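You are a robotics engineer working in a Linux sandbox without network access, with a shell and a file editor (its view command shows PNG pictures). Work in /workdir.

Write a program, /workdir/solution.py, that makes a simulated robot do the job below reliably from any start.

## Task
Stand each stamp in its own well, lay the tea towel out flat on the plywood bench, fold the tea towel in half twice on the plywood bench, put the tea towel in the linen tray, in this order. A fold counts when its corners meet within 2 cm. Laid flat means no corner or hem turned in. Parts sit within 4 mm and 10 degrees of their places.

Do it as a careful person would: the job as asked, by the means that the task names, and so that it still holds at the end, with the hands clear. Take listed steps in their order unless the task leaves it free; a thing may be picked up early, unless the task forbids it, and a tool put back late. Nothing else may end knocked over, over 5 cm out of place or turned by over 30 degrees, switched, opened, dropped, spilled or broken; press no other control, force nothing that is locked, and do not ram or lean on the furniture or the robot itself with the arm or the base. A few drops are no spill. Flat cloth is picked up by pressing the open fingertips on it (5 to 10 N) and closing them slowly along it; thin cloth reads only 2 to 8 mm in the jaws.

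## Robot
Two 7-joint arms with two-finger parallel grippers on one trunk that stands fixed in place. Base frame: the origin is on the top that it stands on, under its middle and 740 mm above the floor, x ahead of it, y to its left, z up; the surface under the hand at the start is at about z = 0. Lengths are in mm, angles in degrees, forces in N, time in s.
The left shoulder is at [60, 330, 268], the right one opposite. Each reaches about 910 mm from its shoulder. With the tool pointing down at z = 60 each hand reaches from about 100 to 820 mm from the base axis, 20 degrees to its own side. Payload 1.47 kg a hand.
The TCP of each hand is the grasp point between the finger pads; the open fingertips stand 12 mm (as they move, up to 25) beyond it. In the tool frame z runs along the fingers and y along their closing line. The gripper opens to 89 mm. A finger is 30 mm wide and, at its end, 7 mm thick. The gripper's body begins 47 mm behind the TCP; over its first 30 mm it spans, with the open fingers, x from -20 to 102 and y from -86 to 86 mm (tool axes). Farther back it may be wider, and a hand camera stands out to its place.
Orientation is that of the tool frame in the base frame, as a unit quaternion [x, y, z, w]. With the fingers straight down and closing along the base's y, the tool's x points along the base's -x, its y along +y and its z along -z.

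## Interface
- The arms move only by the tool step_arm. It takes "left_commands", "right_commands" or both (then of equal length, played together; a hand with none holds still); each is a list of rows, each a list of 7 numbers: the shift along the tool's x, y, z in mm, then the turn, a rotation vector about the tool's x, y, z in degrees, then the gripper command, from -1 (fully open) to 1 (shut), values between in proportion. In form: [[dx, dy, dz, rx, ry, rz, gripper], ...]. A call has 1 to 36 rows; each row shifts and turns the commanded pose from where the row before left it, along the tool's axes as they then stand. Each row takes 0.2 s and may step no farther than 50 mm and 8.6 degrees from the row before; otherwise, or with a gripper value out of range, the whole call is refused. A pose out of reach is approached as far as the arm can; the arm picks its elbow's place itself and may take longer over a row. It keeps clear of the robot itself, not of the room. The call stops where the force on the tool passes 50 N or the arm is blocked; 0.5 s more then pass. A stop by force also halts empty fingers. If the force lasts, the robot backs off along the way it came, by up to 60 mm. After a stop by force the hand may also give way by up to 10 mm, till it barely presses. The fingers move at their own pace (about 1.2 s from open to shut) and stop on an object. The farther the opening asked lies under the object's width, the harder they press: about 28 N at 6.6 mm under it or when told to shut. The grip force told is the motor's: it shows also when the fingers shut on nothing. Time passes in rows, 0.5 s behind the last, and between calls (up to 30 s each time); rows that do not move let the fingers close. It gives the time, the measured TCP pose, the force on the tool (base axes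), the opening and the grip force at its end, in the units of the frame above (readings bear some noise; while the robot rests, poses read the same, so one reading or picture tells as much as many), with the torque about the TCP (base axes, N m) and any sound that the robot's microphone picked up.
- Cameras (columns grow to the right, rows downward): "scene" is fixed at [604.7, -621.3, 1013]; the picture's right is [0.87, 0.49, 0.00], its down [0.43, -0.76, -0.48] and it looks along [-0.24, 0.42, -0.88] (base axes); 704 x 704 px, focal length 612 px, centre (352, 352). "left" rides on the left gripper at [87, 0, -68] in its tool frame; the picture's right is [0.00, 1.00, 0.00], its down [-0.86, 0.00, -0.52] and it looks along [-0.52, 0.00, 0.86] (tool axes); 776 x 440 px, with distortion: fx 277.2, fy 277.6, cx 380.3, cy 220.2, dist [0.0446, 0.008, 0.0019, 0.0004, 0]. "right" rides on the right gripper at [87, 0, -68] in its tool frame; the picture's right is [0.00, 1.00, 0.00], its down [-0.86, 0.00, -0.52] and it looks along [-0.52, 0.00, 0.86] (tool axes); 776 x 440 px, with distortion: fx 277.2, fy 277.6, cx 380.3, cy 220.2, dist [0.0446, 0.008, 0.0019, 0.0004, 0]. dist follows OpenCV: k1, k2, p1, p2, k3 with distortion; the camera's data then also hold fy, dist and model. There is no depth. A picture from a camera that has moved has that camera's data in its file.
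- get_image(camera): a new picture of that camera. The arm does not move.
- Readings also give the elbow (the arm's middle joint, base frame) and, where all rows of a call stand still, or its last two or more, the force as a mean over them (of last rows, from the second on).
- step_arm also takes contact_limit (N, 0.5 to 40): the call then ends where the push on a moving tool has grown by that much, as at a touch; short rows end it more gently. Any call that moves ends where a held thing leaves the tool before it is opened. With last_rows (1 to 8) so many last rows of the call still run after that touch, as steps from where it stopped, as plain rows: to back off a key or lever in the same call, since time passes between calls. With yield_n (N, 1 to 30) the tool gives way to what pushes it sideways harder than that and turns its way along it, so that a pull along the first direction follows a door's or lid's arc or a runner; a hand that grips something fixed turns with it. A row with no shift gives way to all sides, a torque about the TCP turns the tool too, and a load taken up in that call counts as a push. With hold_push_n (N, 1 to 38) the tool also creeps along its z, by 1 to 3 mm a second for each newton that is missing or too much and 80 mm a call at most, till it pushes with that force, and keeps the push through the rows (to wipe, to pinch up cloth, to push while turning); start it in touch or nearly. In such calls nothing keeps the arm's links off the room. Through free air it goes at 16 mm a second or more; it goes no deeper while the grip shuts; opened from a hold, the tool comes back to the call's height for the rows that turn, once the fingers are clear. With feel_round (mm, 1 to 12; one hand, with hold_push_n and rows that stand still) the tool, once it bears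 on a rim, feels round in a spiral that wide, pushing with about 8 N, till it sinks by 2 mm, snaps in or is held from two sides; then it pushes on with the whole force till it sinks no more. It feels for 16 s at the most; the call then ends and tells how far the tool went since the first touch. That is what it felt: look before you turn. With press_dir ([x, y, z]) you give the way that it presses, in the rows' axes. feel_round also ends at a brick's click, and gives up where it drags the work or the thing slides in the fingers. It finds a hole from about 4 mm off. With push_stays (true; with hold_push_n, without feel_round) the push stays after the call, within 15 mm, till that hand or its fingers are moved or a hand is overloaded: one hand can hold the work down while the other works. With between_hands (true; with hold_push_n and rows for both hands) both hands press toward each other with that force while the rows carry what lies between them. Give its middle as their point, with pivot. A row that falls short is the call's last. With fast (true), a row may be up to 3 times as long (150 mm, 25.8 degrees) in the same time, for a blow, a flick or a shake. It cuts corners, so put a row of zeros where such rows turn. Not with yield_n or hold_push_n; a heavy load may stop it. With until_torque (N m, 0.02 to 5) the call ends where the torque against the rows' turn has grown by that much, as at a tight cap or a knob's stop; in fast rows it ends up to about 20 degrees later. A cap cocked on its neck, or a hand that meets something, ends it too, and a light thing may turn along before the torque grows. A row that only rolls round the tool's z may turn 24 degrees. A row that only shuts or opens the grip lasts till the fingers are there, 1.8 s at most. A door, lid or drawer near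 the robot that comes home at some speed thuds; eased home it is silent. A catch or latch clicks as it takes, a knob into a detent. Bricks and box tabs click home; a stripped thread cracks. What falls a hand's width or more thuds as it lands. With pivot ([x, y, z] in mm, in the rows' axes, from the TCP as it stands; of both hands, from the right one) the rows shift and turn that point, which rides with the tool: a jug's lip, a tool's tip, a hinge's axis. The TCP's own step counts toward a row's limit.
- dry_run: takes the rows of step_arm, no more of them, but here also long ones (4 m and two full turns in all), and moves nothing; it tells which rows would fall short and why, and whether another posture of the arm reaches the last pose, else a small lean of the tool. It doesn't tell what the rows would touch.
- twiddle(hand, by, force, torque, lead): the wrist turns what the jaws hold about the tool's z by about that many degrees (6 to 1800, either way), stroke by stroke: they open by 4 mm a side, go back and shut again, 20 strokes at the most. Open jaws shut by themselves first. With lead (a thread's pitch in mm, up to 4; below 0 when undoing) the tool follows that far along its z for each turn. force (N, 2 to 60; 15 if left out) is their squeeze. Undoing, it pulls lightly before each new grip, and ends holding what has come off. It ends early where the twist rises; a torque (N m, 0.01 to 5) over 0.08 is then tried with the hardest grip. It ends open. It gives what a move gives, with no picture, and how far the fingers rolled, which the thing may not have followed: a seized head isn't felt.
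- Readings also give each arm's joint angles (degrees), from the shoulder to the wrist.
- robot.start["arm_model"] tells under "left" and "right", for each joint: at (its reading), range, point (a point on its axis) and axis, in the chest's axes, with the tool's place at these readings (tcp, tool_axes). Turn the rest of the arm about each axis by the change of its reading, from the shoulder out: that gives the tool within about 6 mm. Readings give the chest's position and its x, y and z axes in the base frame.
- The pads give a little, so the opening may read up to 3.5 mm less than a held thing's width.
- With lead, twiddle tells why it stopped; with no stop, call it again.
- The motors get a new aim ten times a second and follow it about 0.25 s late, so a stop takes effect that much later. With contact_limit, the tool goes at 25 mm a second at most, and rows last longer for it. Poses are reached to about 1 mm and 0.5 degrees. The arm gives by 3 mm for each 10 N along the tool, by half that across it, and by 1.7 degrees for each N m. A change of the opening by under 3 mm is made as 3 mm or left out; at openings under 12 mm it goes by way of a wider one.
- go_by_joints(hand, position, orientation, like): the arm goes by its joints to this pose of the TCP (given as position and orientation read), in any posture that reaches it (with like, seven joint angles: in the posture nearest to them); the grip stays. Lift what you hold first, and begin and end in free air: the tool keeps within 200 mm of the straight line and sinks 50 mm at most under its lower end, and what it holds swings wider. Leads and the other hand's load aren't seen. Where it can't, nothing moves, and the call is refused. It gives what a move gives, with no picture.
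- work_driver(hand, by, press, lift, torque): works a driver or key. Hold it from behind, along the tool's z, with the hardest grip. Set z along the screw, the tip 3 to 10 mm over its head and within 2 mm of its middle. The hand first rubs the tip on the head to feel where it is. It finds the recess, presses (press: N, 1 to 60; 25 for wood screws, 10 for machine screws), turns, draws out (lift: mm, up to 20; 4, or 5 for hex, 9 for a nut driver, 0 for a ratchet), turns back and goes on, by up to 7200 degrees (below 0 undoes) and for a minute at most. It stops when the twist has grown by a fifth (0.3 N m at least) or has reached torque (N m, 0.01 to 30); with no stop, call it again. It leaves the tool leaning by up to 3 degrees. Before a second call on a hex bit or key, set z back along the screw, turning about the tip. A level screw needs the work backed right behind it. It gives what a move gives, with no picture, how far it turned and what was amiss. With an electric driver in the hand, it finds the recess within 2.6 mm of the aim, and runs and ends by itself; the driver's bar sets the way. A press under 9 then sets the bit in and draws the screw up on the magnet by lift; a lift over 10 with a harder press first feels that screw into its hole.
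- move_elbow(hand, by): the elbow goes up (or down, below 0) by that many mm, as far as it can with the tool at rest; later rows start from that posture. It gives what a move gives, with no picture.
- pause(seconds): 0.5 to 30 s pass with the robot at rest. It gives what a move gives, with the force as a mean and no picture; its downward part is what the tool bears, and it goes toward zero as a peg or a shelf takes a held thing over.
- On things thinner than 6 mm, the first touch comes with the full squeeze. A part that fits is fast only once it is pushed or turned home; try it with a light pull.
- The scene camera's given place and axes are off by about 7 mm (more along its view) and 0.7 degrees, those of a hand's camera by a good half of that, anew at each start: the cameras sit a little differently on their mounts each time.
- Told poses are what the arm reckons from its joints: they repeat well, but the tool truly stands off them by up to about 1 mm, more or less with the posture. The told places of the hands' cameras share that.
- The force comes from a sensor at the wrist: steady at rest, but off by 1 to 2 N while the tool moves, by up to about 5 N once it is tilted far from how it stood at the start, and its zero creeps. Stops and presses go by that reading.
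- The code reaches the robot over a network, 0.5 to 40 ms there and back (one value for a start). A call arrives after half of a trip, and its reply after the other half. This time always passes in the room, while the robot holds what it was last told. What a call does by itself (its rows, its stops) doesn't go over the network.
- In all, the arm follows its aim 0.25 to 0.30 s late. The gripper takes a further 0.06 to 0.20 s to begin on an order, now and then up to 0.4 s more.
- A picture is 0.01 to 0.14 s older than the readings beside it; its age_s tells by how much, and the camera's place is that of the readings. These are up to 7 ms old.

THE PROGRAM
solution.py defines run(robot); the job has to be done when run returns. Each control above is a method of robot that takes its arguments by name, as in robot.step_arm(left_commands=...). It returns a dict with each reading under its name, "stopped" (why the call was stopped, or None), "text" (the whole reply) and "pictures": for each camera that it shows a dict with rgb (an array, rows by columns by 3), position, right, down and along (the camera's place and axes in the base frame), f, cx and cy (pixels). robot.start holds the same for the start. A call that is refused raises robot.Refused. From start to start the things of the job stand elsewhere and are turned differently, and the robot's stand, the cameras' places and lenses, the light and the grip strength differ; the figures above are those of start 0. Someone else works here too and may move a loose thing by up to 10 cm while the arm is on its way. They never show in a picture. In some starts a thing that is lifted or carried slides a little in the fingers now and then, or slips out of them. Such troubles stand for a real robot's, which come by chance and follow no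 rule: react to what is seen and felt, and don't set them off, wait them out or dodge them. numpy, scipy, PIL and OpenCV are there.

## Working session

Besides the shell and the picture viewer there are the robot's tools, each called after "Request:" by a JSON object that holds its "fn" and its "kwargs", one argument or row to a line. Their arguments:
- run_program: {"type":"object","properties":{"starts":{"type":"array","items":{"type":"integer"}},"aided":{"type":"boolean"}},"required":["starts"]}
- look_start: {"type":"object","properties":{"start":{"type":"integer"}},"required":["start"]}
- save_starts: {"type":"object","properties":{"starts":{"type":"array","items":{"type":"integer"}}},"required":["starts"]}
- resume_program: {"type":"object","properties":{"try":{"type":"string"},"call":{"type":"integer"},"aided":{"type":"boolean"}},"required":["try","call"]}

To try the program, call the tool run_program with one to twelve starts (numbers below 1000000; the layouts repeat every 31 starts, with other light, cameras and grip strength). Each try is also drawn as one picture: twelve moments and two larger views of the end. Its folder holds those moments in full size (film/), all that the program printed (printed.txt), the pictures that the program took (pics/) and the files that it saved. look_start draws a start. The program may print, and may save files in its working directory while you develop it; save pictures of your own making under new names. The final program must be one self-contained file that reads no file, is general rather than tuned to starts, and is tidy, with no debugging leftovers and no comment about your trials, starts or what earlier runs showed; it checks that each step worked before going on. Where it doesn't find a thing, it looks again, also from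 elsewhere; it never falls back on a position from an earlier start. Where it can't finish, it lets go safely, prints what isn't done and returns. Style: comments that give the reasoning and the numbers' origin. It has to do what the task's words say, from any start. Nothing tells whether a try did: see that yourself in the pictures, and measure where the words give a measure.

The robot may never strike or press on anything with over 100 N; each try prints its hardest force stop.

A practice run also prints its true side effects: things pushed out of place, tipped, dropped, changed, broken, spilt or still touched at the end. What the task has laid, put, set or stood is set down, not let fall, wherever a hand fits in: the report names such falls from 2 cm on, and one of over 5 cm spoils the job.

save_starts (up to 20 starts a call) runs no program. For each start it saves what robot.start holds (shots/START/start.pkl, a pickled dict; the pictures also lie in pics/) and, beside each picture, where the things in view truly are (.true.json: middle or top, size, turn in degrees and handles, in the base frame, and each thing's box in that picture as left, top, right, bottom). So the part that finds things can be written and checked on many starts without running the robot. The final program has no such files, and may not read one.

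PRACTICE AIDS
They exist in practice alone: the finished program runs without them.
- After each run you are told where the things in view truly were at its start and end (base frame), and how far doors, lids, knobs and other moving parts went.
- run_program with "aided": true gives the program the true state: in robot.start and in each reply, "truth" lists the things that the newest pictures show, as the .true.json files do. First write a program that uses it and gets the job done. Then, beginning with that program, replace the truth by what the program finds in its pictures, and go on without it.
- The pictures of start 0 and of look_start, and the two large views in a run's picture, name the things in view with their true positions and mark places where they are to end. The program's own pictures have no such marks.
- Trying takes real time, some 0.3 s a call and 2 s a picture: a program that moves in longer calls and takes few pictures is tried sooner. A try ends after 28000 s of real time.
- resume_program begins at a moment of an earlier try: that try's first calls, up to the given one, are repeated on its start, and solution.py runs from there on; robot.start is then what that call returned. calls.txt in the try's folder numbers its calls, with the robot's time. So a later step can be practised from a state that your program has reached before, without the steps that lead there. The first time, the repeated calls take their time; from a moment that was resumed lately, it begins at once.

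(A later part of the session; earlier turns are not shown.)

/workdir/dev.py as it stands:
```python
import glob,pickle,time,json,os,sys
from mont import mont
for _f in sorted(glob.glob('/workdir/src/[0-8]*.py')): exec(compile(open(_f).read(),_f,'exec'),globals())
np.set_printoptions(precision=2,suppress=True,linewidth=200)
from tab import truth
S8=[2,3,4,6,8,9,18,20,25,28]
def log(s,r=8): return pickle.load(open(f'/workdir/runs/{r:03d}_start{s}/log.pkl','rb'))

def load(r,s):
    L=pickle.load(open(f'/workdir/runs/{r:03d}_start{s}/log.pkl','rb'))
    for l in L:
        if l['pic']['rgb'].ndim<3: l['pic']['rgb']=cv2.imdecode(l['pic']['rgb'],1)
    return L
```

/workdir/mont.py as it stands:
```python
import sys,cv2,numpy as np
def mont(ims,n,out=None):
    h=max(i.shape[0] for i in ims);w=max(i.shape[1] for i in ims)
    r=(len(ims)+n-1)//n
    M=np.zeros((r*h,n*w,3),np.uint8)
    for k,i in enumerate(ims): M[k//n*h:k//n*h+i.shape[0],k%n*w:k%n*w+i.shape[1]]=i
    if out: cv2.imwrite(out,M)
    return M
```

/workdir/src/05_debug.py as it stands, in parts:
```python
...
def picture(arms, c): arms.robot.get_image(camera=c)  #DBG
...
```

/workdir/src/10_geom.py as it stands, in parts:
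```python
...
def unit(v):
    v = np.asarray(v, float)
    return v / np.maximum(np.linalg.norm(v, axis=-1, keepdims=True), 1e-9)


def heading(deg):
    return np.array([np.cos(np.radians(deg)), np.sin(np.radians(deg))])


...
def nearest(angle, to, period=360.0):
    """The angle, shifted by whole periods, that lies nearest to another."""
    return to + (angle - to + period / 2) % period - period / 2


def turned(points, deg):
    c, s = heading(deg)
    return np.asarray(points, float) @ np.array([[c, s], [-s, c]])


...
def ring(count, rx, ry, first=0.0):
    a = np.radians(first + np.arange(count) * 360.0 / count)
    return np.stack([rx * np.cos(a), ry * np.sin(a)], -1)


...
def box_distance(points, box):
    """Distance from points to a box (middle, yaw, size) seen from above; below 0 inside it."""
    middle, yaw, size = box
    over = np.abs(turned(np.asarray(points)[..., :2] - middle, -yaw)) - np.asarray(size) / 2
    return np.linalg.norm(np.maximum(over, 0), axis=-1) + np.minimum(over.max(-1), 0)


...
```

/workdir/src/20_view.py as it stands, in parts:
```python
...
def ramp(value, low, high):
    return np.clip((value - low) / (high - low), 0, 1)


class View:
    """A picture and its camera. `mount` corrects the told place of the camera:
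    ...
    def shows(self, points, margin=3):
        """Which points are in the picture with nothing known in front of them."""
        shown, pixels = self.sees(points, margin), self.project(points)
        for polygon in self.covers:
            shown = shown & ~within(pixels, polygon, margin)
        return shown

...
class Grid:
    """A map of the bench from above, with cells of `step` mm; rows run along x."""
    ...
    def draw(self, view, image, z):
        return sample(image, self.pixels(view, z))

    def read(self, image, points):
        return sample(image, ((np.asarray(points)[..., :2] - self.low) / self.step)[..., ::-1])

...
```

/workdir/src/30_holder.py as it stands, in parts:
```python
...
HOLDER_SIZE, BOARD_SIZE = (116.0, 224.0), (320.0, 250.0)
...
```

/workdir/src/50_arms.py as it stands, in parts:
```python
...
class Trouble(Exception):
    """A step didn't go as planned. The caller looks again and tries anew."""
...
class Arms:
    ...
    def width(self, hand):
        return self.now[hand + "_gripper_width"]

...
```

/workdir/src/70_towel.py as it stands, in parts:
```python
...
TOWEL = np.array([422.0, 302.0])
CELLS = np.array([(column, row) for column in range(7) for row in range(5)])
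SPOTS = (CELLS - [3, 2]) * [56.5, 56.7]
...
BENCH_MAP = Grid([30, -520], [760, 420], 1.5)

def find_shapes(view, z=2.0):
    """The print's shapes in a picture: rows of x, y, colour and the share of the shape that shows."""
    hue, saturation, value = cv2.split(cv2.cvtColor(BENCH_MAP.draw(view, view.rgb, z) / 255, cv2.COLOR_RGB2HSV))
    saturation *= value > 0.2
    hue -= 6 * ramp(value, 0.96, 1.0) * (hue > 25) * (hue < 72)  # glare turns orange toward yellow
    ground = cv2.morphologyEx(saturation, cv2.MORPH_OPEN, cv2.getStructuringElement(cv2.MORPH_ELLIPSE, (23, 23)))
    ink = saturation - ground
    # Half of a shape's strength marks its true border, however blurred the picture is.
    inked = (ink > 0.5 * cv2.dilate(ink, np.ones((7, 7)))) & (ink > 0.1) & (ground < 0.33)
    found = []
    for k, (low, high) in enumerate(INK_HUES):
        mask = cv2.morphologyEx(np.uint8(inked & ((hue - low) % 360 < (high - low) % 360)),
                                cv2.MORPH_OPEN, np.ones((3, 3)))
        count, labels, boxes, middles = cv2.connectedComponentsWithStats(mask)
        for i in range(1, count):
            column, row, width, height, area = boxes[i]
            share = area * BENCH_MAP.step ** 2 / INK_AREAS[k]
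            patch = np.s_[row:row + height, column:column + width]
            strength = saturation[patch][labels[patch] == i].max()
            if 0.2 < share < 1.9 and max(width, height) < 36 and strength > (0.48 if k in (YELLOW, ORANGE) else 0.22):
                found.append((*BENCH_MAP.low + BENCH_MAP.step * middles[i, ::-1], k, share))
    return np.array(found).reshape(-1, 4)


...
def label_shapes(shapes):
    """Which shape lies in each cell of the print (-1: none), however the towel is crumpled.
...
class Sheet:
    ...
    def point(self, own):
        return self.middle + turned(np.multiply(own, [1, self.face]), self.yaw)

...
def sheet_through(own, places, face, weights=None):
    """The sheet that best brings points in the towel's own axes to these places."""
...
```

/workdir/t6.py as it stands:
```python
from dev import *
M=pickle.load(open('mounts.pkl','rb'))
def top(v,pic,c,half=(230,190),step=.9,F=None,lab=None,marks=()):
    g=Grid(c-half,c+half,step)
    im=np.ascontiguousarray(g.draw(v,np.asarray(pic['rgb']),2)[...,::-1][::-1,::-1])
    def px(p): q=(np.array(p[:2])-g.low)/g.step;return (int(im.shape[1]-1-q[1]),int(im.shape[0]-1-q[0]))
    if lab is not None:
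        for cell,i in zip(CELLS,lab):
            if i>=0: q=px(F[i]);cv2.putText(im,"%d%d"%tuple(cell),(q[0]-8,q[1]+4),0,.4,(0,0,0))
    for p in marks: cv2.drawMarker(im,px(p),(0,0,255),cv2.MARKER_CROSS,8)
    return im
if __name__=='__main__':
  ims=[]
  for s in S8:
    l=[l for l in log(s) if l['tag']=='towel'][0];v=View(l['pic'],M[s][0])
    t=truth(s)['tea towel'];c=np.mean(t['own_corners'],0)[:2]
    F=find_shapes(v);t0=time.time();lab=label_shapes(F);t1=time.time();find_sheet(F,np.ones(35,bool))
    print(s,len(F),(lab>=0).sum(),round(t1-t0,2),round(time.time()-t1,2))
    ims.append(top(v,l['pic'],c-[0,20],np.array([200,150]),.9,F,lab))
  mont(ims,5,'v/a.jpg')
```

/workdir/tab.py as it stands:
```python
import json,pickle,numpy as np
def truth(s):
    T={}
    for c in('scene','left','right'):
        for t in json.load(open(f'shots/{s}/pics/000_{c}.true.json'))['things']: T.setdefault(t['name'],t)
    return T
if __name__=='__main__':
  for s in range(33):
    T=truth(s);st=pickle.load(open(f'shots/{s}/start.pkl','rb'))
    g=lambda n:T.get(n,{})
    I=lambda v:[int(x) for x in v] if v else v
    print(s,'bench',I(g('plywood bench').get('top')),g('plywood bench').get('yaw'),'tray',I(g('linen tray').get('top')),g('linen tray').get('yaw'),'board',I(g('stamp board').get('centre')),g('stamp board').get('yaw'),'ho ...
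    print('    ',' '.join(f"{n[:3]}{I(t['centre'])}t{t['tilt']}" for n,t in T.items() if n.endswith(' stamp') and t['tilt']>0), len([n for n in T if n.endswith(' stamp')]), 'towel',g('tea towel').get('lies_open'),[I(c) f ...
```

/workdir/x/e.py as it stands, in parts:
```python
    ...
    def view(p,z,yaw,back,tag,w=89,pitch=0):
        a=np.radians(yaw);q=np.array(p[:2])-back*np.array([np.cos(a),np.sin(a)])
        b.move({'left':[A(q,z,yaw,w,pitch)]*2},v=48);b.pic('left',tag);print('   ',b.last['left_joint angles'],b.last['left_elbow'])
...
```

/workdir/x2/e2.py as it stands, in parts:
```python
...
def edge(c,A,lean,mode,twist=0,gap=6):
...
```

View /workdir/v/a.jpg

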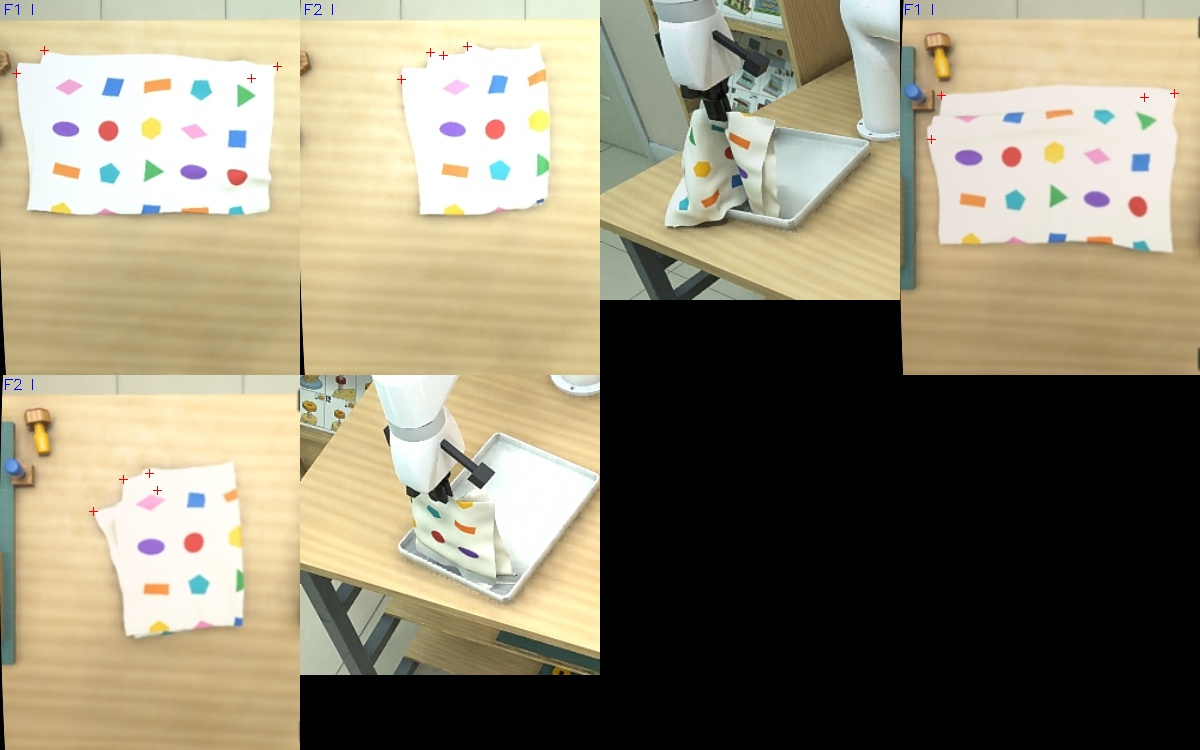

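```bash
cd /workdir && python3 - <<'E'
p='src/70_towel.py';s=open(p).read()
s=s.replace('''def find_shapes(view, z=2.0):
    """The print's shapes in a picture: rows of x, y, colour and the share of the shape that shows."""
    hue, saturation, value = cv2.split(cv2.cvtColor(BENCH_MAP.draw(view, view.rgb, z) / 255, cv2.COLOR_RGB2HSV))
''','''def disc(diameter):
    """A round kernel of that many mm on the bench's map."""
    return cv2.getStructuringElement(cv2.MORPH_ELLIPSE, (int(diameter / BENCH_MAP.step) | 1,) * 2)


def find_shapes(image):
    """The print's shapes on the bench's map: rows of x, y, colour and the share of the shape that shows."""
    hue, saturation, value = cv2.split(cv2.cvtColor(image / 255, cv2.COLOR_RGB2HSV))
''')
s=s.replace("cv2.getStructuringElement(cv2.MORPH_ELLIPSE, (23, 23))","disc(34)")
s+='''

class Sighting:
    """What one picture shows of the towel, outside some boxes that hold other things."""

    def __init__(self, view, boxes, z=2.0):
        self.image = BENCH_MAP.draw(view, view.rgb, z)
        shapes = find_shapes(self.image)
        self.shapes = shapes[np.min([box_distance(shapes[:, :2], box) for box in boxes], 0) > 5]
        labels = label_shapes(self.shapes) if len(self.shapes) else np.full(len(CELLS), -1)
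        self.known = labels >= 0
        if self.known.sum() < 4:
            raise Trouble("the tea towel isn't in sight")
        self.places = self.shapes[labels, :2]
        self.shares = self.shapes[labels, 3] * self.known
        # The colour cast varies, so cloth and wood are told apart by their tints in this very picture.
        tint = self.image / (self.image.sum(-1, keepdims=True) + 1)
        cloth = np.median(BENCH_MAP.read(tint, self.places[self.known, None] + ring(8, 24, 24)), (0, 1))
        warmer = (tint - cloth) @ [1, 0, -1]
        wood = np.median(tint[warmer > 0.04], 0)
        gap = np.linalg.norm(wood - cloth)
        self.wood = np.linalg.norm(tint - wood, axis=-1) < gap / 2
        self.pale = np.linalg.norm(tint - cloth, axis=-1) < gap / 2

    def trace(self, front, boxes):
        """The towel's outline: the pale patch round the print, short of the bench's front edge."""
        pale = self.pale & (BENCH_MAP.xy[..., 0] < front - 2)
        for box in boxes:
            pale &= box_distance(BENCH_MAP.xy, box) > 2
        pale = cv2.morphologyEx(np.uint8(pale), cv2.MORPH_OPEN, np.ones((3, 3)))
        cells = (self.places[self.known] - BENCH_MAP.low)[:, ::-1] / BENCH_MAP.step
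        border = max(cv2.findContours(pale, cv2.RETR_EXTERNAL, cv2.CHAIN_APPROX_SIMPLE)[0],
                     key=lambda line: sum(cv2.pointPolygonTest(line, cell, False) > 0 for cell in cells))
        self.cloth = cv2.drawContours(np.zeros(pale.shape, np.float32), [border], 0, 1.0, cv2.FILLED)
        points = BENCH_MAP.low + BENCH_MAP.step * border[:, 0, ::-1]
        middle, _, yaw = cv2.minAreaRect(np.float32(points))
        yaw = nearest(yaw, 0, 90)
        self.box = np.array(middle), yaw, np.ptp(turned(points, -yaw), axis=0)
        return self

    def front_edge(self):
        """The x at which the wood ends."""
        wood = cv2.morphologyEx(np.uint8(self.wood), cv2.MORPH_OPEN, disc(6))
        middle = np.abs(BENCH_MAP.xy[0, :, 1] + 50) < 200
        ends = (wood[:, middle] * BENCH_MAP.xy[:, middle, 0]).max(0)
        return float(np.percentile(ends, 70))

    def board_side(self):
        """The least y of the blue-green stamp board; the kernel is larger than any shape of the print."""
        hue, saturation, _ = cv2.split(cv2.cvtColor(self.image / 255, cv2.COLOR_RGB2HSV))
        board = cv2.morphologyEx(np.uint8((np.abs(hue - 170) < 50) & (saturation > 0.12) & ~self.pale),
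                                 cv2.MORPH_OPEN, disc(36))
        ys = BENCH_MAP.xy[..., 1][(board > 0) & (BENCH_MAP.xy[..., 1] > 0)]
        return float(ys.min()) if len(ys) else np.inf

    def reach(self, point, direction, half=10.0):
        """How far the cloth goes on from a point, on a strip to both sides of a ray."""
        steps = np.arange(-24.5, 70)
        strip = point + steps[:, None, None] * direction + np.linspace(-half, half, 7)[:, None] * turned(direction, 90)
        return float(np.percentile(BENCH_MAP.read(self.cloth, strip).sum(0), 65)) - 25

    def corner(self, guess, u, v):
        """The outline's corner near a guess; u and v point outward along its two hems."""
        inner = guess - 20 * (u + v)
        for way in (u, v, u, v):
            inner = inner + way * (self.reach(inner, way) - 20)
        return inner + 20 * (u + v)

    def box_corner(self, ahead, left):
        """A corner of the outline, by the signs of its side."""
        middle, yaw, size = self.box
        return self.corner(middle + turned(size / 2 * [ahead, left], yaw),
                           ahead * heading(yaw), left * heading(yaw + 90))

    def patch(self, column, row):
        """The sheet through the shapes round a cell, if they lie smooth; else None."""
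        cells = (np.abs(CELLS - [column, row]).max(1) <= 1) & (self.shares > 0.6)
        if cells.sum() < 3 or np.ptp(CELLS[cells], axis=0).min() == 0:
            return None
        own, places = SPOTS[cells], self.places[cells]
        error, sheet = min(((np.linalg.norm(sheet.point(own) - places, axis=1).max(), sheet) for sheet in
                            (sheet_through(own, places, face) for face in (1, -1))), key=lambda pair: pair[0])
        return sheet if error < 9 else None

    def lack(self, column, row):
        """By how much the margin outside a shape at the border falls short of its full width."""
        sheet, cell = self.patch(column, row), 5 * column + row
        if sheet is None or self.shares[cell] < 0.6:
            return np.inf
        margin = (TOWEL / 2 - np.abs(SPOTS[cell])) * np.sign(SPOTS[cell]) * [column in (0, 6), row in (0, 4)]
        ways = [way for way in (margin, margin * [1, 0], margin * [0, 1]) if way.any()]
        return max(np.linalg.norm(way) - self.reach(self.places[cell], unit(sheet.point(way) - sheet.middle),
                                                    2.0 if way.all() else 10.0) for way in ways)

    def flatness(self):
        """The worst fault of a towel that should lie flat, in mm: of a margin, or of the print's spacing."""
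        if self.shares.min() < 0.6:
            return np.inf
        places = self.places.reshape(7, 5, 2)
        steps = np.concatenate([np.linalg.norm(np.diff(places, axis=axis), axis=-1).ravel() for axis in (0, 1)])
        return max(SPOTS[1, 1] - SPOTS[0, 1] - steps.min(),
                   *[self.lack(*cell) for cell in CELLS if cell[0] in (0, 6) or cell[1] in (0, 4)])


TRAY_SIZE, TRAY_RIM, TRAY_FLOOR = (285.0, 215.0), 25.0, 4.0


def spot_tray(view, around, span):
    """The tray's box within `span` mm of a place, and how clearly it shows: white within its rim,
    wood outside."""
    grid = Grid(np.subtract(around, span + 198), np.add(around, span + 199), 3.0)
    hue, saturation, value = cv2.split(cv2.cvtColor(grid.draw(view, view.rgb, TRAY_RIM) / 255, cv2.COLOR_RGB2HSV))
    wood = np.median(saturation[(hue > 15) & (hue < 60) & (saturation > 0.2)])
    white = np.float32((1 - 2 * ramp(saturation / wood, 0.45, 0.75)) * (value > 0.3))
    cells = np.stack(np.mgrid[-66:67, -66:67], -1) * grid.step

    def likeness(yaw):
        outside = box_distance(cells, ([0, 0], yaw, TRAY_SIZE))
        pattern = np.float32(np.clip(-outside / 3, -1, 1) * np.where(np.abs(outside) < 15, 1, 0.1 * (outside < 0)))
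        score = cv2.matchTemplate(white, pattern, cv2.TM_CCORR) / np.abs(pattern).sum()
        row, column = np.unravel_index(score.argmax(), score.shape)
        return float(score.max()), tuple(grid.xy[row + 66, column + 66]), yaw

    best = max(likeness(yaw) for yaw in range(-90, 90, 5))
    score, middle, yaw = max(likeness(best[2] + turn) for turn in range(-3, 4))
    return (np.array(middle), yaw, TRAY_SIZE), score
'''
open(p,'w').write(s)
E
cat > t7.py <<'E'
from dev import *
from t6 import top
ims=[]
for r,s,tag in [(13,0,'S'),(13,5,'S'),(13,18,'C1'),(13,22,'S'),(11,18,'C2'),(12,2,'F1'),(12,18,'F2'),(12,9,'U'),(12,25,'S'),(12,6,'S')]:
    l=[l for l in load(r,s) if l.get('tag')==tag][-1];v=View(l['pic'],l['mount']);T=truth(s);b=np.array(T['stamp holder']['centre'][:2])+[70,0];tr=T['linen tray']
    tb=(np.array((tr.get('top') or tr['centre'])[:2]),tr['yaw']+90,TRAY_SIZE);t0=time.time()
    S=Sighting(v,[(b,0,BOARD_SIZE)]);f=S.front_edge();S.trace(f,[tb]);c=np.array(l['truth']['tea towel']['own_corners'])[:,:2]
    cs=[S.box_corner(a,b_) for a in(1,-1) for b_ in(1,-1)]
    print(r,s,tag,S.known.sum(),'front',f-b[0]-195,'side',S.board_side()-b[1]+125,'box',np.int32(S.box[2]),[np.int32(p-c[np.linalg.norm(c-p,axis=1).argmin()]).tolist() for p in cs],'lack',np.round([S.lack(a,b_) for a in(0,6) for b_ in(0,4)]),round(S.flatness(),1),round(time.time()-t0,1))
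    im=np.uint8(S.image[...,::-1]).copy();cv2.drawContours(im,cv2.findContours(np.uint8(S.cloth),0,2)[0],-1,(255,0,0),1)
    for p in cs: q=(p-BENCH_MAP.low)/1.5;cv2.circle(im,(int(q[1]),int(q[0])),3,(0,0,255),-1)
    ims.append(cv2.resize(im[::-1,::-1][60:,100:540],None,fx=.72,fy=.72))
mont(ims,5,'v/a.jpg')
for s in range(0,40,2):
    st=pickle.load(open(f'shots/{s}/start.pkl','rb'));tr=truth(s)['linen tray']
    for cam in ('scene','right'):
        (m,y,_),sc=spot_tray(View(st['pictures'][cam]),[400,-400],200);print(s if cam=='scene' else '',np.int32(m-(tr.get('top') or tr['centre'])[:2]),int(nearest(y-tr['yaw']-90,0,180)),round(sc,2),end=' ')
    print(end='|')
E
python3 t7.py
```

```text
13 0 S 21 front 2.0 side 8.0 box [332 237] [[7, 27], [0, -53], [-9, 43], [-15, -45]] lack [inf inf inf inf] inf 0.6
13 5 S 19 front 5.0 side 9.5 box [341 216] [[11, 30], [13, -56], [-11, 38], [-8, -47]] lack [inf inf inf inf] inf 0.5
13 18 C1 30 front 4.0 side 6.0 box [345 324] [[2, 0], [3, -1], [-29, 31], [-92, -4]] lack [inf inf -0. -6.] inf 0.7
13 22 S 18 front 6.0 side 12.0 box [374 217] [[22, 24], [67, -81], [-10, 38], [-11, -45]] lack [inf inf inf inf] inf 0.5
11 18 C2 35 front 4.0 side inf box [414 328] [[31, 1], [16, -13], [0, 0], [2, -3]] lack [-6. -1. 57. 61.] 61.3 0.5
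12 2 F1 18 front 3.5 side inf box [220 333] [[5, 3], [7, -4], [-138, -7], [-205, -35]] lack [inf inf inf -0.] inf 0.3
12 18 F2 10 front 4.0 side inf box [227 194] [[15, 3], [-1, -98], [-182, -25], [-209, -110]] lack [inf inf inf inf] inf 0.3
12 9 U 25 front 1.5 side inf box [326 316] [[-61, 2], [16, -47], [-14, 7], [-1, -45]] lack [inf inf inf inf] inf 0.4
12 25 S 20 front 5.0 side 3.0 box [320 190] [[-10, 30], [11, -27], [6, 27], [-38, -25]] lack [inf inf inf 68.] inf 0.3
12 6 S 22 front 2.5 side inf box [320 218] [[-7, 21], [-1, -55], [-17, 31], [-15, -52]] lack [inf inf inf inf] inf 0.3
0 [0 0] 0 0.93  [6 3] -1 0.5 |2 [2 5] -1 0.85  [2 5] 0 0.5 |4 [-8 12] 0 0.9  [-2  0] 0 0.88 |6 [0 3] 1 0.57  [ 33 -30] -90 0.26 |8 [-8 -4] 1 0.63  [7 8] 0 0.37 |10 [ 5 -3] 0 0.67  [-4  6] -1 0.54 |12 [  4 -12] 0 0.88  [ 49 -15] -89 0.23 |14 [20 16] -1 0.91  [-1  7] 0 0.93 |16 [15 13] 0 0.96  [-3  1] -1 0.71 |18 [35  5] -2 0.7  [-1 17] -2 0.34 |20 [13  2] 0 0.81  [1 2] 2 0.73 |22 [18 10] 1 0.96  [ 24 -35] -90 0.35 |24 [15 -9] 0 0.91  [-9  9] 0 0.66 |26 [ 2 14] 0 0.89  [ 2 14] 0 0.4 |28 [ 8 -2] -1 0.77  [ 5 13] 2 0.76 |30 [-13   5] 0 0.74  [-1 -1] -1 0.51 |32 [8 5] 0 0.85  [-4  2] -1 0.42 |34 [7 0] -1 0.79  [1 9] -1 0.6 |36 [-12  -3] 0 0.85  [ 36 -39] -89 0.36 |38 [  5 -13] 0 0.92  [-1  2] -2 0.55 |
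```

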